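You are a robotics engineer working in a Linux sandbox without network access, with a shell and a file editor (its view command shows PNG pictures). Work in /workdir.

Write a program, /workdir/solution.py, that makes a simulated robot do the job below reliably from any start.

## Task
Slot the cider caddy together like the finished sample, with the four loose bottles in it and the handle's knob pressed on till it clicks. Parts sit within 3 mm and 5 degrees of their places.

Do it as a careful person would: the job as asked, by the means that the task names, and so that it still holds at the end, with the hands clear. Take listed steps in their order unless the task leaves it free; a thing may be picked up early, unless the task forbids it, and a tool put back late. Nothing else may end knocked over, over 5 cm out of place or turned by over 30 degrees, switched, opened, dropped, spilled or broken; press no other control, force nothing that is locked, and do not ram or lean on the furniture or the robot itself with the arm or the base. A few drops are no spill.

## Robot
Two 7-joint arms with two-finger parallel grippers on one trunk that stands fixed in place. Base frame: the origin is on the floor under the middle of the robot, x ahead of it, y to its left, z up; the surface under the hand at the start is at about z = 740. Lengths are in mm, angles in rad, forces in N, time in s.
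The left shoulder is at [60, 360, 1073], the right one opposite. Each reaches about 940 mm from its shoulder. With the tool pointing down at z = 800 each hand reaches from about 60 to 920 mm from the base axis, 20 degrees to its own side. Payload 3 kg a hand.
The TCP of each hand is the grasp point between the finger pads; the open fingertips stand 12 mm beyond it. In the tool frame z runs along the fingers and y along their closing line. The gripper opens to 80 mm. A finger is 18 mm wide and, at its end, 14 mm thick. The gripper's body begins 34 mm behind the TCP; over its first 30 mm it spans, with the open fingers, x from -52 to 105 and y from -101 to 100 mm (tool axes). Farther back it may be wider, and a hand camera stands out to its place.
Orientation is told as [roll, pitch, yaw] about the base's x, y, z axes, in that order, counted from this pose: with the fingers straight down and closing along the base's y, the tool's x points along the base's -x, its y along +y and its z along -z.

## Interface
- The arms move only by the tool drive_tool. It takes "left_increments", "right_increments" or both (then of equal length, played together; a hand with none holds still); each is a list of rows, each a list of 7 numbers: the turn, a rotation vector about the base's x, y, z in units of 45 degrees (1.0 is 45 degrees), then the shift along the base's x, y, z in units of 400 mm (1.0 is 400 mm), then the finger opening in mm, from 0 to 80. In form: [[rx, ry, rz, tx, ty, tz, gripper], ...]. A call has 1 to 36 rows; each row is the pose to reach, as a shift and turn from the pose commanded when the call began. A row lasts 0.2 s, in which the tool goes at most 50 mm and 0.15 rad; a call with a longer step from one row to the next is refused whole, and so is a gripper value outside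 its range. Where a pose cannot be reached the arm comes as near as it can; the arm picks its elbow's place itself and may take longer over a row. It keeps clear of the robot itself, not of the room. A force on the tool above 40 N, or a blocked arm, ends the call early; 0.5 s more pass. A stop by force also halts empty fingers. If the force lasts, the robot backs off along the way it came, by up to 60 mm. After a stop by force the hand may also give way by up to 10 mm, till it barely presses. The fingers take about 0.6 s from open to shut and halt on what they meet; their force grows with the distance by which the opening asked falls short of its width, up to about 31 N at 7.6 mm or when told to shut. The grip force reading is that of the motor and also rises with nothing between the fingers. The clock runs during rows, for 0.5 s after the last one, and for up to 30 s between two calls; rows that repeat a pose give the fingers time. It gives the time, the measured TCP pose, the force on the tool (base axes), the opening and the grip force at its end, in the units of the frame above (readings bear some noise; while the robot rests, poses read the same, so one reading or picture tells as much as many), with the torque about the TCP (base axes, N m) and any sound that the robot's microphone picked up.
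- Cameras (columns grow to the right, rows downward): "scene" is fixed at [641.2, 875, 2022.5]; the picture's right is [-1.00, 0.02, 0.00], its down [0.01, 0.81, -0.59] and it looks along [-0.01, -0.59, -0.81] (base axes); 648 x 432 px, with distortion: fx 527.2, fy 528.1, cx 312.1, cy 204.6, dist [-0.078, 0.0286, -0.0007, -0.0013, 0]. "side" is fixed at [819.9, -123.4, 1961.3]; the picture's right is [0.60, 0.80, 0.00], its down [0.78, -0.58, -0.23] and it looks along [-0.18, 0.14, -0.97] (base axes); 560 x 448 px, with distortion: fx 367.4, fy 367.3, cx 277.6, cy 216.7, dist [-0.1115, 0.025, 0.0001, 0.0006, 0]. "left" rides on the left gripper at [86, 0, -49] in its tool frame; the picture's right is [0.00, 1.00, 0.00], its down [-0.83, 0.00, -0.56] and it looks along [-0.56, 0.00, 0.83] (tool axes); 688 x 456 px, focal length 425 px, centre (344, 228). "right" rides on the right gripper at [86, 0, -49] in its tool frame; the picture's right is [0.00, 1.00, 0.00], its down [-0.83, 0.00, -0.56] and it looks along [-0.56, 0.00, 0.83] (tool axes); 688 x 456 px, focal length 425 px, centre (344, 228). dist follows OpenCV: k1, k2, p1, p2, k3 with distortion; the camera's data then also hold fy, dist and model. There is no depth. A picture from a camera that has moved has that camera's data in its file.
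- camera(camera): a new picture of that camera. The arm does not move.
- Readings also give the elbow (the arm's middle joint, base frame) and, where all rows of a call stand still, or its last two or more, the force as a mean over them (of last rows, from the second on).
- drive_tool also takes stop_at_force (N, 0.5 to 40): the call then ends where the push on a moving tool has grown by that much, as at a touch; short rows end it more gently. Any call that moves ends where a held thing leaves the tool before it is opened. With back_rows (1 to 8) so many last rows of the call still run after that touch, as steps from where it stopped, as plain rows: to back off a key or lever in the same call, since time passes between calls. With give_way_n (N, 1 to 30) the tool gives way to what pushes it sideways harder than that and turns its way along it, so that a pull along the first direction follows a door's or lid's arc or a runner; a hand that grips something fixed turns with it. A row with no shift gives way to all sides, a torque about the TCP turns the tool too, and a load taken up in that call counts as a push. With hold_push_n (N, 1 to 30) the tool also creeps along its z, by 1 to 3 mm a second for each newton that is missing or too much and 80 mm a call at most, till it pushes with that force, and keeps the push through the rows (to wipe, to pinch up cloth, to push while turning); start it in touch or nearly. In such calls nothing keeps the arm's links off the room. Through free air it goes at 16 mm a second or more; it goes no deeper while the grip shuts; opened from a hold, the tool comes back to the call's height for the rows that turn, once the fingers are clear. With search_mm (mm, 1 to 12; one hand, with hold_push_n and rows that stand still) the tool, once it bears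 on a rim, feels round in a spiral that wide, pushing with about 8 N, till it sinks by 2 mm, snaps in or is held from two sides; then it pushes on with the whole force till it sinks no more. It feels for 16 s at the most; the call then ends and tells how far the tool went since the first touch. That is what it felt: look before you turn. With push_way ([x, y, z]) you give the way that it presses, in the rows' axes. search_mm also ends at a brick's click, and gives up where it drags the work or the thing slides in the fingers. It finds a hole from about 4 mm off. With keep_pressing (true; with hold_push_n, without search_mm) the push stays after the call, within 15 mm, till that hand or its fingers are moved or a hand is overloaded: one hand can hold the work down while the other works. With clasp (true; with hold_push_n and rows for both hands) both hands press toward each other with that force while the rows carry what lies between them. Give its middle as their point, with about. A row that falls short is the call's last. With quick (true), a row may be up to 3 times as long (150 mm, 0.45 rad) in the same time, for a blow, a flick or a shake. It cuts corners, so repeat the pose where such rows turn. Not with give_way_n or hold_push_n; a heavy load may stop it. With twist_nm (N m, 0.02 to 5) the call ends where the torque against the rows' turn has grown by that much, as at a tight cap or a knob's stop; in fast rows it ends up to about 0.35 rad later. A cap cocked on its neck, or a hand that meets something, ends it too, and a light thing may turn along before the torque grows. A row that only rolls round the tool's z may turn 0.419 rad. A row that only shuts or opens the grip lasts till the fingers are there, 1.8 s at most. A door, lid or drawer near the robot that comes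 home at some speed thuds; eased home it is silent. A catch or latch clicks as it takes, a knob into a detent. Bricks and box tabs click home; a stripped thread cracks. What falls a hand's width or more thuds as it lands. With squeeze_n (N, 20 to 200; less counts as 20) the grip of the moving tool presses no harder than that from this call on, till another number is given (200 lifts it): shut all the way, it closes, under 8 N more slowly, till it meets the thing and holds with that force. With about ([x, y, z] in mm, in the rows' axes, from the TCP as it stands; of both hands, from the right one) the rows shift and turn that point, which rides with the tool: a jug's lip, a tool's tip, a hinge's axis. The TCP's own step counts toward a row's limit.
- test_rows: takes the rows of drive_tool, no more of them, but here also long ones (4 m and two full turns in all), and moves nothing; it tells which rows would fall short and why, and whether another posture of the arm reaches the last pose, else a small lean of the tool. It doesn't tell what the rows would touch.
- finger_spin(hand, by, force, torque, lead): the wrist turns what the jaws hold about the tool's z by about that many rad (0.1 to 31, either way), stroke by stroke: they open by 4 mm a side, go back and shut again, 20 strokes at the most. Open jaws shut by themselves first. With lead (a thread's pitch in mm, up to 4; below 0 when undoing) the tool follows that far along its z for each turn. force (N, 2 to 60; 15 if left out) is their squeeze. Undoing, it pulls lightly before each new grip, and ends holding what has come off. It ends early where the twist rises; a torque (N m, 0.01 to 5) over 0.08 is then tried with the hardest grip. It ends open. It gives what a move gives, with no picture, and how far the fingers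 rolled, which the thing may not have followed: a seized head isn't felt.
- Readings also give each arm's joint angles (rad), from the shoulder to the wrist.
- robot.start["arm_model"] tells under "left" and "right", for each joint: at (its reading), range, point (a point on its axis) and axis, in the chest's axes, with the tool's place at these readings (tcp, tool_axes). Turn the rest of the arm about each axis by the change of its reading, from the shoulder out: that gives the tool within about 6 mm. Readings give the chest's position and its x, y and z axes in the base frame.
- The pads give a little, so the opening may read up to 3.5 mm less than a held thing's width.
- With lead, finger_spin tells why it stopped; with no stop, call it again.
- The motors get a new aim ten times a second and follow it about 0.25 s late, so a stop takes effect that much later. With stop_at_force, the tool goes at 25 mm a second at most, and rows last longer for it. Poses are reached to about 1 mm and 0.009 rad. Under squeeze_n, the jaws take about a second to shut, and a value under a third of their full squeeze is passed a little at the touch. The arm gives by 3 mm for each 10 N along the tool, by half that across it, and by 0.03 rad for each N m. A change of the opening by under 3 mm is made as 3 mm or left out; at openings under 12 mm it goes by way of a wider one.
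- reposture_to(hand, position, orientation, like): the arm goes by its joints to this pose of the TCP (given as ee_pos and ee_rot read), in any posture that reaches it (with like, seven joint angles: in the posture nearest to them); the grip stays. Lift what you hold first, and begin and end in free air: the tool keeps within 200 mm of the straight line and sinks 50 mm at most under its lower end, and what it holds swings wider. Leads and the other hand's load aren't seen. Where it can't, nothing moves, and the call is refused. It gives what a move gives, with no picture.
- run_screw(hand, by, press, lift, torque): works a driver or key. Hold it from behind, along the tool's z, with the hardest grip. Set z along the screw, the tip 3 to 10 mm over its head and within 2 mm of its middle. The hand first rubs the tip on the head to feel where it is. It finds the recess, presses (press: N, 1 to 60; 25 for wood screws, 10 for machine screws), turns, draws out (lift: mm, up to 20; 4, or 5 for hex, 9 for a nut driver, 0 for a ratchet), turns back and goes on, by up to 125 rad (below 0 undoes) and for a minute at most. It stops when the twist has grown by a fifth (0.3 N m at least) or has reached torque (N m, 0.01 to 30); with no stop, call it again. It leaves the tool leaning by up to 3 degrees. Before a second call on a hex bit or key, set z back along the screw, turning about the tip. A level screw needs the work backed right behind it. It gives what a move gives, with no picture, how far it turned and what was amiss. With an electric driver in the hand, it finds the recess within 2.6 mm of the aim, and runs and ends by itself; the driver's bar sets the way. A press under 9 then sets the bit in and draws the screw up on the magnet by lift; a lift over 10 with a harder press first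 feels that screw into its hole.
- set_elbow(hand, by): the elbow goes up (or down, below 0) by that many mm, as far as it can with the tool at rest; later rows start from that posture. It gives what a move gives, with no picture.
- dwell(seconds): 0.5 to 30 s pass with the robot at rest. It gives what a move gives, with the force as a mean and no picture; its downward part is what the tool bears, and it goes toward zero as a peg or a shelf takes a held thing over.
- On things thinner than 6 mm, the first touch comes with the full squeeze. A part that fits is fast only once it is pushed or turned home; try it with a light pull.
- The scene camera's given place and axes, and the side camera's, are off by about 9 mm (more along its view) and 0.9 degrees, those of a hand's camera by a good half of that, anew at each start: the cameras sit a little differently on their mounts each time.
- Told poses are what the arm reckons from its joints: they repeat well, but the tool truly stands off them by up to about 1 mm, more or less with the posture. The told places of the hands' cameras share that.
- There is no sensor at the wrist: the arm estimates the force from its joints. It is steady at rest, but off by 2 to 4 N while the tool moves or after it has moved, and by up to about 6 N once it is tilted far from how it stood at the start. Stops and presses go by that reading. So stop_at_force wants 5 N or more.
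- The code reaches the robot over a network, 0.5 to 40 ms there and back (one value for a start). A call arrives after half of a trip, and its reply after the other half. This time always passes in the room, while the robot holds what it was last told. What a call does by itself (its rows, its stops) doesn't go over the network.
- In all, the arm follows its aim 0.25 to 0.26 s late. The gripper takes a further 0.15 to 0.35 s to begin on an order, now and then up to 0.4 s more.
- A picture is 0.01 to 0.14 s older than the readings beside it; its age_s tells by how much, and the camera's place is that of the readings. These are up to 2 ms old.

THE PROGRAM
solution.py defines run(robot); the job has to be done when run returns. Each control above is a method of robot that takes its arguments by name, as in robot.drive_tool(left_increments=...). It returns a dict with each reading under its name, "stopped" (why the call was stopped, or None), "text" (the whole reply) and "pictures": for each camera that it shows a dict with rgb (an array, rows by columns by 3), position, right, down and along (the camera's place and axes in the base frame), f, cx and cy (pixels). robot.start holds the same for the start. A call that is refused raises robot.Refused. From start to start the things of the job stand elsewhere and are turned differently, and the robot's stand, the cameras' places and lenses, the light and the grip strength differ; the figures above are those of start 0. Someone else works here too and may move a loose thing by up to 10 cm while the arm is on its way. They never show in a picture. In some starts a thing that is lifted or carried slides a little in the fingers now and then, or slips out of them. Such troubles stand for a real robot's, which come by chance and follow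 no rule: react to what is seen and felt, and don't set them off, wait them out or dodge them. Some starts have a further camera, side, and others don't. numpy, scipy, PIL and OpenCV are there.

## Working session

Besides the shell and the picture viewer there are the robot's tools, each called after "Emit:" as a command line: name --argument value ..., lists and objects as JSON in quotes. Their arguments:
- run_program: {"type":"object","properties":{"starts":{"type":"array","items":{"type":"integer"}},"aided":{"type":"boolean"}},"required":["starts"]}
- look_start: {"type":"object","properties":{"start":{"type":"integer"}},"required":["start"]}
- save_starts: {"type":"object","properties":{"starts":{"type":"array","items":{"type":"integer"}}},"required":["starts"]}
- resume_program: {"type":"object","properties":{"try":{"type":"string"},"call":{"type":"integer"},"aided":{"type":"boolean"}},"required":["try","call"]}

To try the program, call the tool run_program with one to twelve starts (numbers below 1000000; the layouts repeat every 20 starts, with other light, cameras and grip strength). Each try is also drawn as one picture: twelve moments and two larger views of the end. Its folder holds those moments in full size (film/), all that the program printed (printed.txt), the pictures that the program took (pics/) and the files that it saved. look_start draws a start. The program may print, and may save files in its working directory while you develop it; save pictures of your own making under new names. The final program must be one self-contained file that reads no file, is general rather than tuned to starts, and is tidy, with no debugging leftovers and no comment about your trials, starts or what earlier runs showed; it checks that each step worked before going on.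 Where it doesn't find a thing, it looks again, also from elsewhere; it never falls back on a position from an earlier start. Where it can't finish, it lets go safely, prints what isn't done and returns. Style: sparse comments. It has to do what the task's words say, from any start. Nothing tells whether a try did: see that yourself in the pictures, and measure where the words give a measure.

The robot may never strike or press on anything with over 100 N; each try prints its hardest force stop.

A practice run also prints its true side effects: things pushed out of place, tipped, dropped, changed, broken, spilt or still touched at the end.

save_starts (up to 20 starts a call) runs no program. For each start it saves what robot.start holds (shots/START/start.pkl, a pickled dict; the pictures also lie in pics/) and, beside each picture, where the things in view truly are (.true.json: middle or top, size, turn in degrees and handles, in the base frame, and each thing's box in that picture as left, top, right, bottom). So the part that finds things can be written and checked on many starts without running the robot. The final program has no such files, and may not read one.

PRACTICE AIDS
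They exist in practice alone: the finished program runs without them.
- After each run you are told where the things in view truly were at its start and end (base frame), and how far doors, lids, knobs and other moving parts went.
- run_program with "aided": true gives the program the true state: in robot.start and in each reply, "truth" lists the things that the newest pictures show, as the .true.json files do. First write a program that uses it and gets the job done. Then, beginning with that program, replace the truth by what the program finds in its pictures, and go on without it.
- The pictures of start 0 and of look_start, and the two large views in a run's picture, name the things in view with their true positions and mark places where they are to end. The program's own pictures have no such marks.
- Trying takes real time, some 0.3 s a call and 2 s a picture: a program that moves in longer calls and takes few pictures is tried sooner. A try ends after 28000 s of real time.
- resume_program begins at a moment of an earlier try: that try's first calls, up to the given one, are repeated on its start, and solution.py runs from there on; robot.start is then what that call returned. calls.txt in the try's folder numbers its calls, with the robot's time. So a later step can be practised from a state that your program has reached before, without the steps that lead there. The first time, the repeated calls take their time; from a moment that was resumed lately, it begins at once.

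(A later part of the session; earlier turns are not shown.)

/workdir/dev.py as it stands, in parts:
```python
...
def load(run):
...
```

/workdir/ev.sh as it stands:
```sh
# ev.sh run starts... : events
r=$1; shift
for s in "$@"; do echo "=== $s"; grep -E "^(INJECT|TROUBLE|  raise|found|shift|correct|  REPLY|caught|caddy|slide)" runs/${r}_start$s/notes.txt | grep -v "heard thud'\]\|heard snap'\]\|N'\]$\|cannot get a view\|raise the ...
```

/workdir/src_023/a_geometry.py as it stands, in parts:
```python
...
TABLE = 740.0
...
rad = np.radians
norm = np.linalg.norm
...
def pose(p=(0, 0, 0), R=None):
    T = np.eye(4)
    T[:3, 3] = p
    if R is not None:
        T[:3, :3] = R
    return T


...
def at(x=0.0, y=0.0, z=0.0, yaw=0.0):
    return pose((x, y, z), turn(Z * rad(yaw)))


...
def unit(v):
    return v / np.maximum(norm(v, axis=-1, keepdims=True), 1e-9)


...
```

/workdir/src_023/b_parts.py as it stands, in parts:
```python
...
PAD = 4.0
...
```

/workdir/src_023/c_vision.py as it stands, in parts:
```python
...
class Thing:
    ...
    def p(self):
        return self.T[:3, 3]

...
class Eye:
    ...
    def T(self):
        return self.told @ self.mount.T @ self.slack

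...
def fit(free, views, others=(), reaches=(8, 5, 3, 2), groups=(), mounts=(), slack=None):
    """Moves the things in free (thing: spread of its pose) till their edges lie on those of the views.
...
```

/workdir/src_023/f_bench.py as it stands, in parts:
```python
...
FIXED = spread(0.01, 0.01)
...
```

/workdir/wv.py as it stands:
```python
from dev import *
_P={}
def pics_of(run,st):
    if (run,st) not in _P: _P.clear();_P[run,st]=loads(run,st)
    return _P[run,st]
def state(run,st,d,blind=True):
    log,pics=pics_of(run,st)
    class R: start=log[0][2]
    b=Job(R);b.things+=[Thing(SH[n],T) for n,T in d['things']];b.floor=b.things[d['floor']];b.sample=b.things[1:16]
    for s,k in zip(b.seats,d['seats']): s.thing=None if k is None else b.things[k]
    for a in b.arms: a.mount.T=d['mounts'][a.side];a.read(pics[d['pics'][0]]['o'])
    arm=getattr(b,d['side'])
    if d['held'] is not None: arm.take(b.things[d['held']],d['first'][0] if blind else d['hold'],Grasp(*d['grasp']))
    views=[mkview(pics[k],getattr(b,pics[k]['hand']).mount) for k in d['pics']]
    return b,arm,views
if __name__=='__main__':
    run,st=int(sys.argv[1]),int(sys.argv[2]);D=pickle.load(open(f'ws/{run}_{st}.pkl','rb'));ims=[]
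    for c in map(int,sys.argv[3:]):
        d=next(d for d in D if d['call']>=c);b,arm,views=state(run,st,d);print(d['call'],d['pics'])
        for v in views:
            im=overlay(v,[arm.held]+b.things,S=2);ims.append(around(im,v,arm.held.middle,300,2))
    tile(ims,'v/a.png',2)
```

Emit:
run_program --starts '[21,23,32,34,35,36]' --aided true

```text
start 21: the program ran to its end; ended at 1484 s after 858 calls; force stops 0; side effects: none; picture: runs/023_start21/film.png
truly, at the start (base frame, mm): caddy floor middle [689.0, 176.0, 754.0], turned -91.0 degrees; caddy divider middle [721.0, 350.0, 778.0], turned -27.0 degrees; caddy divider middle [656.0, -101.0, 778.0], turned 14.0 degrees; caddy end middle [772.0, 447.0, 849.0], turned -27.0 degrees; locking peg middle [652.0, -305.0, 766.0], turned 25.0 degrees; caddy rail middle [747.0, 399.0, 773.0], turned -27.0 degrees; caddy end middle [682.0, -208.0, 849.0], turned 14.0 degrees; locking peg middle [646.0, 23.0, 766.0], turned -97.0 degrees; caddy rail middle [669.0, -155.0, 773.0], turned 14.0 degrees; pear cider bottle middle [809.0, 587.0, 806.0], turned 87.0 degrees; pear cider bottle middle [716.0, 594.0, 806.0], turned 49.0 degrees; pear cider bottle middle [732.0, -361.0, 806.0], turned -143.0 degrees; pear cider bottle middle [812.0, -72.0, 806.0], turned -110.0 degrees; caddy handle middle [482.0, 370.0, 764.0], turned 20.0 degrees; handle knob middle [451.0, 88.0, 751.0], turned -176.0 degrees; handle rest middle [483.0, 370.0, 752.0], turned -70.0 degrees
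truly, at the end (base frame, mm): caddy floor middle [599.0, 119.0, 754.0], turned -99.0 degrees; caddy divider middle [599.0, 119.0, 798.0], turned -98.0 degrees; caddy divider middle [599.0, 119.0, 798.0], turned -8.0 degrees; caddy end middle [610.0, 190.0, 841.0], turned -9.0 degrees; locking peg middle [586.0, 31.0, 770.0], turned -8.0 degrees; caddy rail middle [668.0, 109.0, 815.0], turned -98.0 degrees; caddy end middle [589.0, 48.0, 841.0], turned -9.0 degrees; locking peg middle [612.0, 208.0, 770.0], turned -9.0 degrees; caddy rail middle [531.0, 129.0, 815.0], turned 82.0 degrees; pear cider bottle middle [639.0, 148.0, 834.0], turned 137.0 degrees; pear cider bottle middle [570.0, 159.0, 834.0], turned -78.0 degrees; pear cider bottle middle [560.0, 91.0, 834.0], turned 85.0 degrees; pear cider bottle middle [627.0, 78.0, 834.0], turned 136.0 degrees; caddy handle middle [600.0, 121.0, 919.0], turned -8.0 degrees; handle knob middle [587.0, 31.0, 919.0], turned -8.0 degrees
Setback: the knob slipped out of the fingers.
Setback: the peg does not show in the hand.
The knob clicked home.

start 23: the program ran to its end; ended at 1223 s after 723 calls; force stops 0; side effects: none; picture: runs/023_start23/film.png
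truly, at the start (base frame, mm): caddy floor middle [514.0, -79.0, 754.0], turned 8.0 degrees; caddy divider middle [647.0, 212.0, 778.0], turned -33.0 degrees; caddy divider middle [660.0, -211.0, 778.0], turned 2.0 degrees; caddy end middle [707.0, 304.0, 849.0], turned -33.0 degrees; locking peg middle [574.0, 51.0, 766.0], turned -7.0 degrees; caddy rail middle [677.0, 258.0, 773.0], turned -33.0 degrees; caddy end middle [663.0, -321.0, 849.0], turned 2.0 degrees; locking peg middle [449.0, -380.0, 766.0], turned -131.0 degrees; caddy rail middle [661.0, -266.0, 773.0], turned 2.0 degrees; pear cider bottle middle [743.0, 450.0, 806.0], turned 154.0 degrees; pear cider bottle middle [509.0, 381.0, 806.0], turned 147.0 degrees; pear cider bottle middle [727.0, -406.0, 806.0], turned -161.0 degrees; pear cider bottle middle [573.0, -420.0, 806.0], turned -114.0 degrees; caddy handle middle [485.0, 117.0, 764.0], turned 14.0 degrees; handle knob middle [666.0, -517.0, 751.0], turned 42.0 degrees; key holder middle [500.0, -240.0, 755.0], turned -90.0 degrees
truly, at the end (base frame, mm): caddy floor middle [621.0, -8.0, 754.0], turned 74.0 degrees; caddy divider middle [620.0, -8.0, 798.0], turned -106.0 degrees; caddy divider middle [620.0, -8.0, 798.0], turned -16.0 degrees; caddy end middle [641.0, 61.0, 841.0], turned -16.0 degrees; locking peg middle [645.0, 78.0, 770.0], turned -17.0 degrees; caddy rail middle [688.0, -27.0, 815.0], turned -106.0 degrees; caddy end middle [601.0, -77.0, 841.0], turned -16.0 degrees; locking peg middle [596.0, -93.0, 770.0], turned -16.0 degrees; caddy rail middle [555.0, 11.0, 815.0], turned 74.0 degrees; pear cider bottle middle [597.0, 34.0, 834.0], turned 28.0 degrees; pear cider bottle middle [665.0, 16.0, 834.0],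 turned 40.0 degrees; pear cider bottle middle [577.0, -32.0, 834.0], turned -75.0 degrees; pear cider bottle middle [645.0, -51.0, 834.0], turned -55.0 degrees; caddy handle middle [622.0, -6.0, 919.0], turned -16.0 degrees; handle knob middle [597.0, -93.0, 919.0], turned 164.0 degrees
The knob clicked home.

start 32: the program ran to its end; ended at 1203 s after 735 calls; force stops 0; side effects: none; picture: runs/023_start32/film.png
truly, at the start (base frame, mm): caddy floor middle [656.0, 69.0, 754.0], turned 82.0 degrees; caddy divider middle [654.0, 271.0, 778.0], turned 6.0 degrees; caddy divider middle [764.0, -145.0, 778.0], turned -19.0 degrees; caddy end middle [642.0, 380.0, 849.0], turned 6.0 degrees; locking peg middle [438.0, 52.0, 766.0], turned -26.0 degrees; caddy rail middle [648.0, 325.0, 773.0], turned 6.0 degrees; caddy end middle [728.0, -249.0, 849.0], turned -19.0 degrees; locking peg middle [734.0, -323.0, 766.0], turned 36.0 degrees; caddy rail middle [746.0, -197.0, 773.0], turned -19.0 degrees; pear cider bottle middle [893.0, 377.0, 806.0], turned -64.0 degrees; pear cider bottle middle [602.0, 469.0, 806.0], turned -103.0 degrees; pear cider bottle middle [398.0, -245.0, 806.0], turned -126.0 degrees; pear cider bottle middle [819.0, -342.0, 806.0], turned -5.0 degrees; caddy handle middle [501.0, 195.0, 764.0], turned 14.0 degrees; handle knob middle [656.0, -343.0, 751.0], turned 23.0 degrees; key holder middle [500.0, -190.0, 755.0], turned -90.0 degrees
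truly, at the end (base frame, mm): caddy floor middle [622.0, 6.0, 754.0], turned 74.0 degrees; caddy divider middle [622.0, 6.0, 798.0], turned -106.0 degrees; caddy divider middle [622.0, 6.0, 798.0], turned -16.0 degrees; caddy end middle [643.0, 75.0, 841.0], turned -16.0 degrees; locking peg middle [647.0, 92.0, 770.0], turned 164.0 degrees; caddy rail middle [689.0, -13.0, 815.0], turned -106.0 degrees; caddy end middle [602.0, -63.0, 841.0], turned -16.0 degrees; caddy rail middle [556.0, 25.0, 815.0], turned 74.0 degrees; pear cider bottle middle [645.0, -38.0, 834.0], turned 158.0 degrees; pear cider bottle middle [599.0, 48.0, 834.0], turned 120.0 degrees; pear cider bottle middle [580.0, -18.0, 834.0], turned -69.0 degrees; pear cider bottle middle [667.0, 31.0, 834.0], turned 125.0 degrees; caddy handle middle [623.0, 9.0, 919.0], turned -17.0 degrees; handle knob middle [597.0, -77.0, 919.0], turned 163.0 degrees
The knob clicked home.

start 34: the program ran to its end; ended at 1259 s after 754 calls; force stops 0; side effects: none; picture: runs/023_start34/film.png
truly, at the start (base frame, mm): caddy floor middle [625.0, 46.0, 754.0], turned -29.0 degrees; caddy divider middle [686.0, 272.0, 778.0], turned 7.0 degrees; caddy divider middle [729.0, -190.0, 778.0], turned 1.0 degrees; caddy end middle [673.0, 381.0, 849.0], turned 7.0 degrees; locking peg middle [431.0, -152.0, 766.0], turned 114.0 degrees; caddy rail middle [679.0, 326.0, 773.0], turned 7.0 degrees; caddy end middle [732.0, -300.0, 849.0], turned 1.0 degrees; locking peg middle [615.0, -437.0, 766.0], turned -129.0 degrees; caddy rail middle [730.0, -245.0, 773.0], turned 1.0 degrees; pear cider bottle middle [510.0, 437.0, 806.0], turned 126.0 degrees; pear cider bottle middle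 [864.0, 366.0, 806.0], turned -76.0 degrees; pear cider bottle middle [581.0, -319.0, 806.0], turned -14.0 degrees; pear cider bottle middle [513.0, -414.0, 806.0], turned 143.0 degrees; caddy handle middle [460.0, 269.0, 764.0], turned 14.0 degrees; handle knob middle [719.0, -121.0, 751.0], turned -138.0 degrees; key holder middle [500.0, -190.0, 755.0], turned -90.0 degrees
truly, at the end (base frame, mm): caddy floor middle [590.0, 31.0, 754.0], turned -91.0 degrees; caddy divider middle [591.0, 31.0, 798.0], turned -90.0 degrees; caddy divider middle [590.0, 31.0, 798.0], turned 0.0 degrees; caddy end middle [591.0, 103.0, 841.0], turned -1.0 degrees; locking peg middle [591.0, 120.0, 770.0], turned -1.0 degrees; caddy rail middle [522.0, 32.0, 815.0], turned -91.0 degrees; caddy end middle [590.0, -41.0, 841.0], turned -1.0 degrees; locking peg middle [590.0, -58.0, 770.0], turned 180.0 degrees; caddy rail middle [660.0, 30.0, 815.0], turned 89.0 degrees; pear cider bottle middle [557.0, 67.0, 834.0], turned 19.0 degrees; pear cider bottle middle [626.0, 65.0, 834.0], turned 0.0 degrees; pear cider bottle middle [557.0, -3.0, 834.0], turned 90.0 degrees; pear cider bottle middle [624.0, -3.0, 834.0], turned -129.0 degrees; caddy handle middle [590.0, 33.0, 919.0], turned -1.0 degrees; handle knob middle [589.0, -58.0, 919.0], turned -1.0 degrees
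The knob clicked home.

start 35: the program ran to its end; ended at 1395 s after 862 calls; force stops 0; side effects: none; picture: runs/023_start35/film.png
truly, at the start (base frame, mm): caddy floor middle [805.0, -42.0, 754.0], turned 88.0 degrees; caddy divider middle [765.0, 145.0, 778.0], turned -1.0 degrees; caddy divider middle [862.0, -220.0, 778.0], turned -11.0 degrees; caddy end middle [767.0, 255.0, 849.0], turned -1.0 degrees; locking peg middle [542.0, 54.0, 766.0], turned -82.0 degrees; caddy rail middle [766.0, 200.0, 773.0], turned -1.0 degrees; caddy end middle [842.0, -328.0, 849.0], turned -11.0 degrees; locking peg middle [675.0, -308.0, 766.0], turned 142.0 degrees; caddy rail middle [852.0, -274.0, 773.0], turned -11.0 degrees; pear cider bottle middle [845.0, 440.0, 806.0], turned -121.0 degrees; pear cider bottle middle [610.0, 19.0, 806.0], turned 63.0 degrees; pear cider bottle middle [724.0, -394.0, 806.0], turned 90.0 degrees; pear cider bottle middle [703.0, -564.0, 806.0], turned 90.0 degrees; caddy handle middle [540.0, 178.0, 764.0], turned -1.0 degrees; handle knob middle [582.0, -360.0, 751.0], turned 44.0 degrees; handle rest middle [541.0, 178.0, 752.0], turned -91.0 degrees
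truly, at the end (base frame, mm): caddy floor middle [702.0, -57.0, 754.0], turned 107.0 degrees; caddy divider middle [702.0, -57.0, 798.0], turned -73.0 degrees; caddy divider middle [702.0, -57.0, 798.0], turned 17.0 degrees; caddy end middle [681.0, 12.0, 841.0], turned 17.0 degrees; locking peg middle [676.0, 29.0, 770.0], turned 17.0 degrees; caddy rail middle [635.0, -77.0, 815.0], turned -73.0 degrees; caddy end middle [722.0, -126.0, 841.0], turned 17.0 degrees; locking peg middle [727.0, -141.0, 770.0], turned -163.0 degrees; caddy rail middle [768.0, -37.0, 815.0], turned 107.0 degrees; pear cider bottle middle [679.0, -101.0, 834.0], turned 166.0 degrees; pear cider bottle middle [658.0, -34.0, 834.0], turned 5.0 degrees; pear cider bottle middle [746.0, -80.0, 834.0], turned 128.0 degrees; pear cider bottle middle [726.0, -15.0, 834.0], turned 58.0 degrees; caddy handle middle [701.0, -55.0, 919.0], turned 16.0 degrees; handle knob middle [727.0, -142.0, 919.0], turned -164.0 degrees
Setback: the floor slipped out of the fingers.
Setback: the rail slipped out of the fingers.
The knob clicked home.

start 36: the program ran to its end; ended at 1193 s after 730 calls; force stops 0; side effects: none; picture: runs/023_start36/film.png
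truly, at the start (base frame, mm): caddy floor middle [649.0, 11.0, 754.0], turned 171.0 degrees; caddy divider middle [697.0, 204.0, 778.0], turned 11.0 degrees; caddy divider middle [797.0, -204.0, 778.0], turned 9.0 degrees; caddy end middle [677.0, 312.0, 849.0], turned 11.0 degrees; locking peg middle [571.0, -411.0, 766.0], turned 126.0 degrees; caddy rail middle [687.0, 258.0, 773.0], turned 11.0 degrees; caddy end middle [814.0, -312.0, 849.0], turned 9.0 degrees; locking peg middle [550.0, -112.0, 766.0], turned -22.0 degrees; caddy rail middle [806.0, -258.0, 773.0], turned 9.0 degrees; pear cider bottle middle [723.0, 430.0, 806.0], turned 123.0 degrees; pear cider bottle middle [626.0, 407.0, 806.0], turned 15.0 degrees; pear cider bottle middle [811.0, -411.0, 806.0], turned 97.0 degrees; pear cider bottle middle [668.0, -472.0, 806.0], turned -25.0 degrees; caddy handle middle [488.0, 190.0, 764.0], turned 2.0 degrees; handle knob middle [500.0, -114.0, 751.0], turned -16.0 degrees; handle rest middle [489.0, 190.0, 752.0], turned -88.0 degrees
truly, at the end (base frame, mm): caddy floor middle [655.0, -15.0, 754.0], turned 106.0 degrees; caddy divider middle [656.0, -16.0, 798.0], turned -74.0 degrees; caddy divider middle [656.0, -16.0, 798.0], turned 16.0 degrees; caddy end middle [636.0, 54.0, 841.0], turned 16.0 degrees; locking peg middle [679.0, -102.0, 770.0], turned -165.0 degrees; caddy rail middle [588.0, -34.0, 815.0], turned -75.0 degrees; caddy end middle [674.0, -85.0, 841.0], turned 16.0 degrees; locking peg middle [631.0, 71.0, 770.0], turned 16.0 degrees; caddy rail middle [721.0, 4.0, 815.0], turned 105.0 degrees; pear cider bottle middle [678.0, 27.0, 834.0], turned 61.0 degrees; pear cider bottle middle [613.0, 9.0, 834.0], turned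 -73.0 degrees; pear cider bottle middle [698.0, -37.0, 834.0], turned -169.0 degrees; pear cider bottle middle [631.0, -59.0, 834.0], turned 98.0 degrees; caddy handle middle [655.0, -15.0, 919.0], turned 15.0 degrees; handle knob middle [678.0, -102.0, 919.0], turned -165.0 degrees
The knob clicked home.
```

```bash
cd /workdir && cat te.py && for s in 21 23 32 34 35 36; do echo "== $s"; python3 te.py 23 $s | tail -3 | cut -c1-600; done; sh ev.sh 023 21 23 32 34 35 36
```

```text
# te.py run start [calls...] : true errors of the parts in the floor's frame (latest truth of each thing up to that call)
import pickle,sys,numpy as np
def errors(log,upto):
    seen={}
    for n,kw,o in log[:upto+1]:
        if o and o.get('truth'):
            for t in o['truth']:
                key=t['name']
                L=seen.setdefault(key,[])
                L[:]=[x for x in L if np.linalg.norm(np.subtract(x['centre'],t['centre']))>25 or (key=='caddy divider' and abs(x['tilt']-t['tilt'])>90)]+[t]
    f=seen['caddy floor'][-1];a=np.radians(f['yaw']);
    if np.sin(a)<0: a+=np.pi
    R=np.array([[np.cos(a),np.sin(a),0],[-np.sin(a),np.cos(a),0],[0,0,1]]);c=np.r_[f['centre'][:2],740]
    nom={'caddy end':[(s*72.3,0,101.2) for s in(1,-1)],'caddy rail':[(0,s*69.2,75) for s in(1,-1)],'caddy divider':[(0,0,58)],'locking peg':[(s*88.9,0,29) for s in(1,-1)],
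     'pear cider bottle':[(s*34.8,t*34.8,94) for s in(1,-1) for t in(1,-1)],'caddy handle':[(0.8,0,180)],'handle knob':[(-88.9,0,180)]}
    out=[]
    for name,ps in nom.items():
        for p in ps:
            best=[(R@(np.array(t['centre'])-c)-p,t) for t in seen.get(name,[])]
            for d,t in [b for b in best if np.linalg.norm(b[0])<14][-2 if name=='caddy divider' else -1:]:
                out.append('%s(%s) t%d'%(name.split()[-1][:4],' '.join('%.1f'%v for v in d),min(t['tilt']%90,-t['tilt']%90)))
    return out
if __name__=='__main__':
    log=pickle.load(open('/workdir/runs/%03d_start%s/log.pkl'%(int(sys.argv[1]),sys.argv[2]),'rb'))
    for k in map(int,sys.argv[3:] or [len(log)]): print(k,*errors(log,k))
== 21
859 end(-0.5 0.2 -0.2) t0 end(0.6 -1.2 -0.2) t0 rail(-0.8 -0.5 0.0) t0 rail(0.9 -0.5 0.0) t0 divi(0.0 0.0 0.0) t0 divi(0.0 0.0 0.0) t0 peg(1.0 1.1 1.0) t0 peg(-0.1 -0.9 1.0) t0 bott(0.2 0.1 0.0) t0 bott(0.1 -0.2 0.0) t0 bott(1.0 -0.7 0.0) t0 bott(-1.3 0.7 0.0) t0 hand(1.3 -0.7 -1.0) t0 knob(0.1 -1.9 -1.0) t0
== 23
724 end(-0.5 -0.2 -0.2) t0 end(0.5 0.2 -0.2) t0 rail(0.1 -0.5 0.0) t0 rail(0.2 -0.4 0.0) t0 divi(-0.3 1.0 0.0) t0 divi(-0.3 1.0 0.0) t0 peg(0.4 0.6 1.0) t0 peg(0.3 0.6 1.0) t0 bott(-1.0 -0.2 0.0) t0 bott(0.4 -0.9 0.0) t0 bott(-0.4 0.9 0.0) t0 bott(0.1 -0.1 0.0) t0 hand(1.4 -0.4 -1.0) t0 knob(0.6 -0.4 -1.0) t0
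== 32
736 end(-0.2 -1.2 -0.2) t0 end(0.5 0.2 -0.2) t1 rail(0.1 -0.5 0.0) t0 rail(0.2 -0.4 0.0) t0 divi(0.0 0.0 0.0) t0 divi(0.0 0.0 0.0) t0 peg(0.7 -0.3 1.0) t0 peg(0.3 0.6 1.0) t0 bott(-0.8 -1.1 0.0) t0 bott(1.6 -1.6 0.0) t0 bott(0.2 -1.0 0.0) t0 bott(-1.2 0.6 0.0) t0 hand(2.4 -0.1 -1.0) t0 knob(2.2 1.2 -1.0) t0
== 34
755 end(-0.3 0.3 -0.2) t0 end(0.3 -1.3 -0.2) t0 rail(-0.2 -1.2 0.0) t0 rail(0.2 -0.8 0.0) t0 divi(0.0 -1.0 0.0) t0 divi(0.0 0.0 0.0) t0 peg(0.1 0.6 1.0) t0 peg(-0.1 -1.6 1.0) t0 bott(0.6 -1.2 0.0) t0 bott(-0.2 -0.6 0.0) t0 bott(0.2 -2.4 0.0) t0 bott(1.4 0.2 0.0) t0 hand(1.2 0.0 -1.0) t0 knob(-0.1 -0.6 -1.0) t0
== 35
863 end(-0.2 -0.1 -0.2) t0 end(0.5 1.0 -0.2) t0 rail(0.5 0.7 0.0) t0 rail(-0.2 0.2 0.0) t0 divi(0.0 0.0 0.0) t0 divi(0.0 0.0 0.0) t0 peg(0.9 -0.3 1.0) t0 peg(1.3 0.7 1.0) t0 bott(0.1 0.6 0.0) t0 bott(-1.7 -0.4 0.0) t0 bott(-0.6 0.1 0.0) t0 bott(-0.1 -0.6 0.0) t0 hand(1.4 0.4 -1.0) t0 knob(0.3 0.9 -1.0) t0
== 36
731 end(-0.7 -0.8 -0.2) t0 end(-0.2 1.0 -0.2) t0 rail(0.2 0.4 0.0) t0 rail(0.1 0.5 0.0) t0 divi(-1.2 -0.7 0.0) t0 divi(-1.2 -0.7 0.0) t0 peg(0.4 -0.6 1.0) t0 peg(-1.3 0.9 1.0) t0 bott(-0.2 -1.0 0.0) t0 bott(-0.8 1.1 0.0) t0 bott(-0.9 0.4 0.0) t0 bott(1.8 -0.5 0.0) t0 hand(-0.8 0.0 -1.0) t0 knob(-1.1 1.9 -1.0) t0
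=== 21
shift peg [ 492. -260.  740.] [0. 0. 1.] right 1.5074588109986902
shift knob [564. 508. 740.] [0. 0. 1.] left 5.695684288926996
  REPLY 128 ['stopped in row 26 (left hand) the held thing left the tool; the commanded pose is now the measured one']
TROUBLE the knob slipped out of the fingers
found knob 0.92 [512.37 400.06 754.  ] [1. 0. 0.]
shift bottle [ 480. -404.  740.] [0. 0. 1.] right 1.2994218788583431
  raise the peg does not show in the hand ['fill', 'insert', 'push_home', 'look', 'w', 'watch_load']
TROUBLE the peg does not show in the hand
shift knob [48.  0.  0.] drag 0
found knob 0.94 [528.72 392.96 754.  ] [1. 0. 0.]
shift knob [ 536.6  -266.03  754.  ] [-1. -0.  0.] left 11.78254979282748
=== 23
shift peg [516. 280. 740.] [0. 0. 1.] left 2.946539604072222
shift peg [492. 520. 740.] [0. 0. 1.] left 1.9972407399484056
=== 32
caught 1
shift bottle [ 504. -464.  740.] [0. 0. 1.] right 0.8706308390587688
shift peg [ 672. -476.  740.] [0. 0. 1.] right 1.2918830622208024
=== 34
shift knob [ 732. -428.  740.] [0. 0. 1.] right 5.646600173373952
correct bottle [2.71 0.07] 0.8881402707298061
=== 35
shift peg [624. 364. 740.] [0. 0. 1.] left 2.778941337923148
shift bottle [660. 496. 740.] [0. 0. 1.] left 0.8314936808549419
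  REPLY 154 ['stopped in row 7 (right hand) the held thing left the tool; the commanded pose is now the measured one']
TROUBLE the floor slipped out of the fingers
found floor 0.91 [732.16 -50.71 754.  ] [0. 0. 1.]
shift bottle [576. 544. 740.] [0. 0. 1.] left 1.2747006423896372
  REPLY 428 ['stopped in row 7 (left hand) the held thing left the tool; the commanded pose is now the measured one']
TROUBLE the rail slipped out of the fingers
found rail 0.96 [758.96 197.77 773.03] [-0.  0.  1.]
shift bottle [ 828. -524.  740.] [0. 0. 1.] right 1.4934712896782931
=== 36
shift peg [ 540. -536.  740.] [0. 0. 1.] right 1.3785340004865605
shift peg [576. 172. 740.] [0. 0. 1.] right 3.0423640458906585
```

```bash
cd /workdir && for s in 21 23 32 34 35 36; do grep "^inspect" runs/023_start$s/notes.txt | tail -1 | sed 's/divider//g' | cut -c1-330; done; for s in 32 36; do echo; awk '/^fill handle/{f=1} f' runs/023_start$s/notes.txt | grep -E "^(placed|backed|pushed|fill|press)" | cut -c1-150| awk '/^press/{n++; l=$0; next} n{print n, l; n=0} {print}'; done; grep -B12 -A3 "raise the peg" runs/023_start21/notes.txt | cut -c1-200
```

```text
inspect lower  0.5/0.2 upper  0.7/0.5 end 0.7/0.3 end 1.0/0.2 peg 1.0/0.6 peg 1.0/0.9 rail 1.0/0.5 rail 0.5/0.6 bottle 0.6/0.1 bottle 0.4/0.1 bottle 0.5/0.1 bottle 1.7/0.2 handle 0.8/0.4 knob 1.1/0.6
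inspect lower  0.4/0.4 upper  0.4/0.2 end 0.9/0.3 end 0.6/0.2 peg 0.9/1.0 peg 0.9/0.6 rail 0.8/0.3 rail 1.1/0.2 bottle 1.8/0.2 bottle 0.9/0.1 bottle 0.6/0.1 bottle 0.5/0.0 handle 1.0/0.3 knob 0.8/0.5
inspect lower  0.6/0.1 upper  0.5/0.2 end 0.4/0.1 end 1.0/0.5 peg 0.9/0.8 peg 1.0/0.7 rail 0.4/0.2 rail 1.0/0.2 bottle 1.4/0.1 bottle 2.1/0.2 bottle 0.7/0.2 bottle 1.3/0.0 handle 2.4/0.5 knob 2.0/0.3
inspect lower  0.4/0.4 upper  0.3/0.3 end 0.5/0.1 end 0.3/0.1 peg 0.6/0.9 peg 1.3/0.5 rail 0.7/0.3 rail 0.8/0.2 bottle 1.0/0.2 bottle 0.9/0.1 bottle 1.8/0.2 bottle 1.2/0.1 handle 0.7/0.5 knob 0.7/0.4
inspect lower  0.6/0.5 upper  0.5/0.6 end 0.8/0.2 end 0.2/0.2 peg 0.8/0.8 peg 0.6/0.7 rail 0.4/0.3 rail 0.6/0.3 bottle 0.7/0.1 bottle 1.9/0.1 bottle 1.6/0.2 bottle 0.3/0.1 handle 0.6/0.3 knob 0.4/0.6
inspect lower  1.8/0.2 upper  1.3/0.2 end 0.9/0.3 end 0.8/0.3 peg 0.5/0.4 peg 1.2/0.8 rail 0.4/0.7 rail 0.2/0.7 bottle 0.9/0.0 bottle 1.2/0.1 bottle 0.7/0.1 bottle 1.7/0.1 handle 0.6/1.0 knob 1.8/1.0

fill handle left 2.4 [-4.   0.   3.2] [ 1.  0. -0.]
backed up 0 12 [-0.29 -0.44  0.24  0.    0.   -0.  ]
pushed False [0.2 2.3 0. ] [ 1.5 -1.5 -1.1] -0.05664102157708359
placed handle [0.38 0.27] [-0.12 -0.29 -0.32 -0.27 -0.    0.02]
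fill knob right 3.7 [ 0.  0. 17.] [ 0.  0. -1.]
backed up 180 12 [ 0.69  0.13  0.44 -0.01  0.    0.  ]
15 press 13.1 0.3 -1.9 [ 0.08 -0.02 -0.59] [ -2.4 -10.8   3.1] [ 4.3 12.9  1.5] 27.2
backed up 180 12 [ 0.36 -0.22  0.04  0.    0.    0.  ]
placed knob [1.79 0.73] [ 0.19  0.33 -1.71 -0.69  0.21  0.02]

fill handle left 2.2 [-4.   0.   3.2] [ 1.  0. -0.]
backed up 0 12 [-0.09 -0.06 -0.11  0.    0.    0.  ]
pushed False [-1.   0.9  2.1] [-1.4 -0.5  1.3] 0.503547976677851
placed handle [0.53 0.51] [-0.06 -0.64 -0.38 -0.47 -0.18  0.01]
fill knob right 2.9 [ 0.  0. 17.] [ 0.  0. -1.]
backed up 180 12 [-0.12  0.1   0.12 -0.   -0.   -0.  ]
19 press 16.9 0.1 -1.9 [-0.04 -0.01  0.28] [  1.6 -17.4  -2.7] [-5.  18.8  2.6] 26.7
backed up 180 12 [-1.08 -0.52 -0.41 -0.   -0.    0.  ]
placed knob [1.89 0.74] [-1.06  0.47  1.42 -0.72 -0.17 -0.01]
--- step 11 call 380 pic 106 cpu 118
fill peg right 6.2 [-0.   -8.46 48.15] [ 0.    0.62 -0.79]
spot peg [ 0.88 92.  ] [-0.15  0.17  0.49 -0.   -0.   -0.02]
spot peg [ 0.88 92.  ] [-0.14 -0.37  0.34  0.   -0.   -0.  ]
grip peg 25.5 [ 0.37 -0.3   0.56 -0.   -0.01  0.  ]
watch 0.87 floor 0.85/211 [-2.2 -1.3  0.2 -0.   0.  -0.1]
load peg 0.0 0.75/114 [-0.24 -0.32  0.09 -0.11  0.18 -0.01] [0.75 0.65 0.65 0.2  0.19 0.51 0.5 ]
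watch 0.86 floor 0.85/212 [ 0.2  0.3  0.1  0.  -0.   0.1]
load peg 0.0 0.71/84 [-0.26 -0.22  0.31 -0.08  0.19 -0.  ] [0.71 0.55 0.26 0.27 0.31 0.54 0.53]
watch 0.86 floor 0.79/211 [-0.  -0.1 -0.  -0.1 -0.  -0.2]
load peg 0.0 0.48/54 [-0.12 -0.01  0.37  0.    0.08 -0.  ] [ 0.48  0.17  0.1   0.09  0.11  0.21  0.19  0.02  0.03 -0.04 -0.04 -0.09
 -0.22]
  raise the peg does not show in the hand ['fill', 'insert', 'push_home', 'look', 'w', 'watch_load']
TROUBLE the peg does not show in the hand
--- step 12 call 417 pic 114 cpu 124
fill rail right 2.1 [-36.96   0.    45.86] [-0.26  0.   -0.97]
```

```bash
cd /workdir && cat > tb.py <<'EOF'
# bottle placement errors: truth just after release, in the tool frame; told tool position against the true floor
import pickle,sys,glob,numpy as np
from scipy.spatial.transform import Rotation as Ro
rows=[]
for d in sorted(glob.glob('runs/02[0-3]_start*')):
    try: log=pickle.load(open(d+'/log.pkl','rb'))
    except Exception: continue
    fl=None;W={'left':80,'right':80};pend=None
    for k,(n,kw,o) in enumerate(log):
        if not o: continue
        for t in o.get('truth') or []:
            if t['name']=='caddy floor': fl=t
        for h in W:
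            if h+'_width' not in o: continue
            w=o[h+'_width'];p=np.array(o[h+'_ee_pos'])
            if 24<W[h]<29 and w>35 and 880<p[2]<900 and fl and np.linalg.norm(p[:2]-fl['centre'][:2])<70: pend=(k,h,p,o[h+'_ee_rot'])
            W[h]=w
        if pend and o.get('truth'):
            b=[t for t in o['truth'] if 'bottle' in t['name'] and np.linalg.norm(np.subtract(t['centre'],pend[2])[:2])<12]
            if b and any(t['name']=='caddy floor' for t in o['truth']):
                a=np.radians(fl['yaw']);R=np.array([[np.cos(a),np.sin(a)],[-np.sin(a),np.cos(a)]])
                c=np.array(b[0]['centre'][:2],float);q=R@(c-fl['centre'][:2]);nom=R.T@(np.sign(q)*34.8)+fl['centre'][:2]
                M=Ro.from_euler('xyz',pend[3]).as_matrix()@np.diag([-1,1,-1]);pad=pend[2]+4*M[:,2]
                y=M[:2,1]/np.linalg.norm(M[:2,1]);x=np.array([y[1],-y[0]]);A=np.array([x,y])
                rows.append((d[5:],pend[1],np.degrees(np.arccos(-M[2,2]))*np.sign(M[:2,2]@x),*(A@(c-nom)),*(A@(c-pad[:2])),*(A@(pad[:2]-nom)),*(c-nom),*(c-pad[:2])));pend=None
V=np.array([r[2:] for r in rows]);H=np.array([r[1] for r in rows]);np.set_printoptions(precision=2,suppress=True,linewidth=150)
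print(len(V),'pitch | err tool xy | bottle-pad | pad-nom | err base | bottle-pad base')
for name,m in (('all',H!=''),('left',H=='left'),('right',H=='right'),('upright',abs(V[:,0])<5),('lean+',V[:,0]>5),('lean-',V[:,0]<-5)):
    if m.any(): print(name,m.sum(),V[m].mean(0),'\n    sd',V[m].std(0))
for r in rows:
    if np.hypot(r[3],r[4])>2.2: print(r[:2],np.array(r[2:]))
EOF
python3 tb.py
```

```text
66 pitch | err tool xy | bottle-pad | pad-nom | err base | bottle-pad base
all 66 [-5.21  0.38 -0.02  0.54 -0.03 -0.16  0.01  0.4  -0.09  0.1  -0.24] 
    sd [11.5   1.19  0.95  1.29  0.62  0.92  0.74  0.82  1.28  0.75  1.31]
left 34 [-4.67  0.34  0.36  0.69  0.01 -0.35  0.35  0.22 -0.48 -0.06 -0.67] 
    sd [12.8   1.22  0.88  1.32  0.6   0.94  0.71  0.81  1.25  0.75  1.24]
right 32 [-5.79  0.42 -0.42  0.38 -0.07  0.05 -0.35  0.58  0.33  0.27  0.21] 
    sd [9.91 1.16 0.85 1.25 0.63 0.85 0.58 0.79 1.17 0.7  1.23]
upright 36 [-0.08  0.49 -0.14  0.66 -0.1  -0.17 -0.04  0.45 -0.1   0.07 -0.16] 
    sd [0.49 0.96 0.92 1.15 0.59 0.83 0.76 0.78 1.1  0.63 1.3 ]
lean+ 4 [25.07  1.6  -0.36  2.28 -0.39 -0.68  0.04  0.29 -1.13  0.05 -0.57] 
    sd [0.48 1.43 1.15 1.12 0.81 0.89 0.91 1.03 1.91 1.16 2.37]
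lean- 26 [-16.99   0.04   0.2    0.1    0.12  -0.06   0.09   0.34   0.09   0.15  -0.31] 
    sd [4.38 1.29 0.91 1.24 0.57 1.01 0.66 0.83 1.31 0.8  1.06]
('021_start17', 'right') [-12.78   2.96  -0.71   0.44  -0.09   2.52  -0.62  -0.14   3.04  -0.03   0.45]
('021_start17', 'left') [25.78  4.02  0.97  4.01  0.51  0.02  0.46 -0.04 -4.14 -0.49 -4.01]
('022_start10', 'left') [-0.53  2.69  0.36  2.76  0.29 -0.08  0.07  0.7  -2.62  0.64 -2.7 ]
('022_start10', 'right') [ 0.42  2.66 -0.37  1.63 -0.07  1.03 -0.31  1.38  2.3   0.7   1.47]
('022_start9', 'right') [-14.9   -2.34   0.28  -1.93  -0.26  -0.41   0.53   1.29  -1.97   1.43  -1.32]
('023_start32', 'right') [25.21  0.64 -2.17  2.33 -1.18 -1.68 -0.99  1.96  1.14  0.59  2.54]
('023_start34', 'left') [-25.33  -3.54   1.53  -1.78   0.46  -1.76   1.07   0.6    3.81  -0.     1.84]
('023_start34', 'right') [ 0.52 -0.4  -2.38 -0.39 -1.1  -0.01 -1.27  2.4   0.19  1.17 -0.11]
```

```bash
cd /workdir && cat > tb2.py <<'EOF'
# in-hand bottle offset along the tool's x: free fit against the truth
from wv import *
import glob
rows=[]
for st in (21,23,32,34,35,36):
    D=pickle.load(open(f'runs/023_start{st}/ws.pkl','rb'));log,pics=pics_of(23,st);done=set()
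    for d in D:
        if d['f']!='watch_load' or d['things'][d['held']][0]!='bottle' or d['things'][d['held']][1][2,3]<830: continue
        b,arm,views=state(23,st,d,False);t=arm.held;pad=arm.T@at(z=PAD);T0=t.T
        tr=[x for k in d['pics'] for x in pics[k]['o']['truth']]
        tb=[x for x in tr if 'bottle' in x['name'] and norm(np.subtract(x['centre'],t.middle))<15];tf=[x for x in tr if x['name']=='caddy floor']
        if not(tb and tf): continue
        y=unit(pad[:3,1]*[1,1,0]);x=np.cross(y,Z);F=pose(pad[:3,3],np.array([x,y,Z]).T)
        true=(np.array(tb[0]['centre'])-tf[0]['centre'])-(t.middle-b.floor.middle);out=[]
        for vs in (views,views[:1],views[1:]):
            t.T=T0;q=fit({t:FIXED},vs,b.things,(4,3,2),[([t],F,np.r_[2,.25,3,rad([.1,.1,.1])])]);out+=[(t.p-T0[:3,3])@x]
        print(st,d['call'],arm.side,'z%.0f'%(T0[2,3]-TABLE),'true x %.1f y %.1f'%(true@x,true@y),np.round(out,1),'%.2f/%d'%q[t],'look %.2f'%abs(views[1].T[:3,2]@y));rows.append([true@x]+out)
R=np.array(rows);print('rms blind',np.sqrt((R[:,0]**2).mean()),'after',np.sqrt(((R[:,1:]-R[:,:1])**2).mean(0)),'bias',(R[:,1:]-R[:,:1]).mean(0),np.corrcoef(R.T)[0])
EOF
python3 tb2.py 2>&1 | awk 'NR%2==1 || /rms/' | tail -32
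```

```text
21 506 left z124 true x 0.3 y -0.5 [-0.2 -0.3 -0.2] 0.93/117 look 0.68
21 540 left z124 true x -0.1 y -0.9 [-0.4 -0.9 -0.2] 0.92/112 look 0.71
21 574 right z124 true x -0.1 y -0.3 [-0.2 -0.   1.3] 0.82/103 look 0.43
21 584 right z123 true x 0.4 y 0.3 [ 0.1 -0.5  1.6] 0.80/101 look 0.43
21 616 right z124 true x 1.2 y 1.0 [ 0.4  0.8 -0.1] 0.83/118 look 0.53
23 452 left z123 true x 0.2 y 2.3 [-0.5  0.  -0.6] 0.94/112 look 0.74
23 488 left z124 true x -0.0 y 1.1 [-0.2  0.5 -1.8] 0.88/125 look 0.37
23 521 right z124 true x -0.2 y -0.8 [-0.2 -1.1 -0.1] 0.93/125 look 0.33
23 554 right z124 true x -0.2 y 1.0 [-0.2  0.  -0. ] 0.98/114 look 0.75
32 466 left z124 true x 0.6 y 1.1 [-1.  -0.2 -1.3] 0.90/113 look 0.74
32 500 right z124 true x -0.5 y -0.3 [0.7 0.9 0.8] 0.71/96 look 0.51
32 534 right z124 true x -0.6 y -0.7 [-0.4 -1.7 -0. ] 0.88/121 look 0.39
32 566 left z124 true x 1.8 y 0.5 [0.2 0.2 0.2] 0.69/100 look 0.82
34 429 left z124 true x -0.0 y 0.1 [ 0.  -0.7  0.5] 0.94/126 look 0.14
34 459 left z123 true x -0.3 y 0.1 [ 0.2 -1.2  0. ] 0.88/104 look 0.77
34 467 left z124 true x -0.6 y -0.0 [ 0.3 -0.   0.1] 0.85/105 look 0.77
34 501 right z124 true x 0.4 y -0.8 [-0.2 -0.6  0.2] 0.82/113 look 0.49
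34 537 right z124 true x -0.3 y -0.0 [-0.7 -0.8 -0.5] 0.97/109 look 0.77
35 595 left z124 true x 0.1 y -0.6 [ 0.1 -0.7  0.5] 0.83/126 look 0.46
35 629 right z123 true x -0.5 y 0.1 [-0.3 -1.4  0.4] 0.83/96 look 0.71
35 663 left z124 true x 1.3 y -0.1 [ 1.6 -0.7  1.9] 0.78/99 look 0.83
35 692 right z123 true x 0.2 y 0.5 [-0.8 -0.8 -2.4] 0.81/106 look 0.31
36 450 left z124 true x -0.0 y 0.4 [-0.8 -1.1 -0.7] 0.73/125 look 0.42
36 457 left z108 true x 0.5 y 0.6 [-0.7 -0.5 -1.2] 0.84/125 look 0.41
36 492 left z108 true x 0.8 y -1.1 [ 0.2 -0.2  0.3] 0.86/114 look 0.73
36 528 right z108 true x 0.1 y 0.7 [ 0.2  0.3 -0.1] 0.69/112 look 0.45
36 560 right z108 true x 0.4 y 0.3 [ 0.5  0.2 -1.3] 0.70/119 look 0.17
rms blind 0.5456060086868948 after [0.68 0.83 1.11] bias [-0.25 -0.51 -0.31] [1.   0.14 0.24 0.02]
```

```bash
cd /workdir && cat tc.py | head -20; awk '/^fill bottle/{n++} n==1' runs/023_start34/notes.txt | cut -c1-170 | head -24; python3 - <<'EOF'
import pickle,numpy as np
log=pickle.load(open('/workdir/runs/023_start34/log.pkl','rb'));np.set_printoptions(precision=2,suppress=True,linewidth=170)
for k in range(426,450):
    n,kw,o=log[k]
    if n=='test_rows':continue
    tr=[(t['name'][-6:],t['centre'],t['tilt']) for t in o.get('truth') or [] if 'floor' in t['name'] or ('bottle' in t['name'] and np.linalg.norm(np.subtract(t['centre'],o['left_ee_pos'])[:2])<20)] if n=='camera' and kw['camera']=='right' else ''
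    print(k,n[:3],[x[:5] for x in kw if 'incr' in x],o['left_ee_pos'],o['left_ee_rot'],o['left_force'],o['left_width'],tr)
EOF
```

```text
# tc.py run start from to [name]: calls
from dev import *
log=pickle.load(open('/workdir/runs/%03d_start%s/log.pkl'%(int(sys.argv[1]),sys.argv[2]),'rb'))
for k in range(int(sys.argv[3]),int(sys.argv[4])+1):
    n,kw,o=log[k]
    if n=='camera': continue
    if n=='test_rows': print(k,n,(o or {}).get('text','')[:150]);continue
    for h in('left','right'):
        if h+'_increments' in kw or kw.get('hand')==h:
            T=readings(o,h);print(k,n[:5],h[0],len(kw.get(h+'_increments',[])),'t%.1f'%o['time_s'],T[:3,3].round(1),T[:3,2],'w',o[h+'_width'],'g',o[h+'_gripper_force'],'F',o[h+'_force'],(o['stopped'] or '')[:50],[(t['centre'],t['tilt']) for t in o.get('truth',[]) if len(sys.argv)>5 and sys.argv[5] in t['name']])
fill bottle left 1.2 [  1.04   0.   125.86] [-0.26  0.   -0.97]
spot bottle [  0.78 112.  ] [ 0.94  0.58 -0.03  0.   -0.01 -0.01]
spot bottle [  0.8 118. ] [-1.29 -1.16  0.03 -0.01  0.01 -0.02]
grip bottle 25.8 [-0.02 -0.47  0.11 -0.    0.   -0.  ]
watch 0.87 floor 0.81/143 [-0.7 -0.7 -0.2 -0.   0.  -0. ]
load bottle 0.0 0.80/200 [-0.54  0.07  0.68  0.    0.19  0.  ] [0.8]
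watch 0.87 floor 0.84/141 [-0.   0.2 -0.2 -0.  -0.   0.1]
load bottle 0.0 0.75/189 [-0.06 -0.31  0.62 -0.16  0.04  0.  ] [0.75]
watch 0.91 floor 0.88/110 [ 0.2  0.  -0.1  0.  -0.  -0. ]
pushed False [-0.2  2.   0.6] [-0.8 -0.8 -2.2] 0.25736873172355046
watch 0.90 floor 0.90/127 [ 0.   0.1 -0.2  0.   0.   0. ] bottle 0.73/173 [ 0.2 -0.3 -0.2  0.1  0.   0. ]
placed bottle [0.52 0.08] [ 0.21 -0.39  0.01  0.08 -0.02  0.  ]
--- step 13 call 442 pic 128 cpu 119
427 dri ['right'] [555.7, 66.1, 989.8] [0.0, 0.267, -1.581] [-1.3, 0.0, -2.6] 25.8 Traceback (most recent call last):
  File "<stdin>", line 7, in <module>
KeyError: 'left_ee_pos'
```

```bash
cd /workdir && awk '/^fill bottle/{n++} n==2' runs/023_start34/notes.txt | cut -c1-150 | head -24; cat > tb3.py <<'EOF'
import pickle,sys,numpy as np
run,st,a,b,h,name=sys.argv[1:7]
log=pickle.load(open(f'/workdir/runs/{run}_start{st}/log.pkl','rb'));p=None
for k in range(int(a),int(b)):
    n,kw,o=log[k]
    if n=='test_rows':continue
    if h+'_increments' in kw: p=o[h+'_ee_pos'];print(k,len(kw[h+'_increments']),p,o[h+'_ee_rot'],o[h+'_force'],o[h+'_width'],(o['stopped'] or '')[:20])
    if n=='camera' and kw['camera']!=h and p: print('   ',[(t['name'][-6:],t['centre'],t['tilt']) for t in o.get('truth') or [] if 'floor' in t['name'] or (name in t['name'] and np.linalg.norm(np.subtract(t['centre'],p)[:2])<20)])
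EOF
python3 tb3.py 023 34 455 495 left bottle
```

```text
fill bottle left 1.6 [  1.69   0.   125.63] [-0.42  0.   -0.91]
spot bottle [ 0.79 61.  ] [-0.28 -0.27  0.07  0.    0.    0.  ]
spot bottle [  0.8 111. ] [ 0.63  0.11  0.05 -0.   -0.01  0.  ]
grip bottle 25.5 [ 0.04 -0.24 -0.19 -0.    0.    0.  ]
watch 0.92 floor 0.80/188 [ 0.1 -0.2 -0.1  0.  -0.   0.1]
load bottle 0.0 0.81/177 [-1.61 -0.26  0.81 -0.11  0.63  0.  ] [0.81]
watch 0.91 floor 0.77/190 [-0.2  0.3 -0.1  0.1 -0.  -0. ]
load bottle 0.0 0.73/179 [-0.38  0.39  0.69  0.18  0.15  0.01] [0.73]
watch 0.92 floor 0.79/188 [ 0.1  0.  -0.1  0.  -0.  -0. ]
load bottle 0.0 0.74/179 [-0.1   0.58  0.71  0.26  0.05  0.01] [0.74]
watch 0.91 floor 0.76/185 [-0.  -0.1 -0.2  0.  -0.  -0. ]
load bottle 0.0 0.69/172 [-0.18 -0.81  0.7  -0.28  0.04 -0.  ] [0.69]
watch 0.90 floor 0.78/170 [ 0.2  0.2 -0.2  0.1  0.  -0. ]
pushed False [-0.2  1.1  2.4] [-2.2 -0.9  1.1] 0.9960587106221931
watch 0.91 floor 0.73/184 [-0.2 -0.2 -0.   0.  -0.  -0. ] bottle 0.60/150 [ 1.4 -1.   0.1  0.   0.  -0. ]
placed bottle [1.8  0.04] [ 1.57 -0.78  0.08  0.02  0.03  0.  ]
--- step 14 call 483 pic 142 cpu 128
455 29 [626.2, 64.6, 989.1] [-0.004, 0.442, -1.319] [0.2, 0.5, -4.5] 25.5 
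    [(' floor', [590.0, 31.0, 754.0], 0), ('bottle', [625.0, 66.0, 930.0], 1)]
460 2 [626.5, 63.7, 989.5] [-0.002, 0.433, -1.32] [0.0, 1.8, -4.2] 25.5 
461 1 [626.8, 64.0, 988.0] [0.002, 0.424, -1.318] [0.1, 1.0, -4.0] 25.5 
462 1 [626.5, 64.1, 989.1] [0.009, 0.435, -1.316] [0.6, 1.0, -3.8] 25.5 
    [(' floor', [590.0, 31.0, 754.0], 0), ('bottle', [626.0, 66.0, 930.0], 1)]
465 2 [625.8, 64.0, 989.2] [0.0, 0.441, -1.32] [0.7, 0.6, -3.5] 25.5 
    [(' floor', [590.0, 31.0, 754.0], 0), ('bottle', [625.0, 66.0, 929.0], 1)]
468 1 [625.8, 63.9, 989.2] [0.0, 0.441, -1.32] [0.7, 0.5, -3.5] 25.5 
469 1 [626.2, 64.1, 988.0] [-0.011, 0.44, -1.323] [0.5, 0.0, -2.9] 25.5 
470 1 [626.0, 64.3, 989.5] [-0.011, 0.44, -1.323] [0.3, -0.3, -3.0] 25.5 
471 5 [626.2, 64.7, 973.1] [-0.011, 0.44, -1.323] [0.1, 0.9, -3.0] 25.5 
    [(' floor', [590.0, 31.0, 754.0], 0), ('bottle', [625.0, 66.0, 914.0], 1)]
474 2 [626.8, 64.1, 972.9] [-0.002, 0.442, -1.319] [0.0, 0.3, -3.1] 25.5 
475 1 [626.0, 63.7, 972.9] [0.011, 0.434, -1.314] [-0.2, 0.0, -3.0] 25.5 
476 1 [626.0, 63.9, 972.7] [0.009, 0.443, -1.316] [-0.2, 0.1, -2.6] 25.5 
477 33 [626.6, 65.5, 893.9] [0.007, 0.443, -1.316] [-0.2, 1.1, 2.4] 25.5 
    [(' floor', [590.0, 31.0, 754.0], 0), ('bottle', [626.0, 68.0, 834.0], 1)]
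480 2 [626.4, 65.5, 894.0] [0.009, 0.442, -1.314] [0.2, 0.0, 0.0] 40.5 
481 9 [626.2, 65.9, 933.9] [0.009, 0.442, -1.314] [0.4, -1.0, 0.1] 40.5 
    [(' floor', [590.0, 31.0, 754.0], 0), ('bottle', [626.0, 69.0, 834.0], 0)]
485 26 [290.0, 610.1, 1129.4] [-0.002, 0.0, 0.0] [1.0, -0.2, -0.4] 40.5 
    [(' floor', [590.0, 31.0, 754.0], 0)]
    [(' floor', [590.0, 31.0, 754.0], 0)]
```

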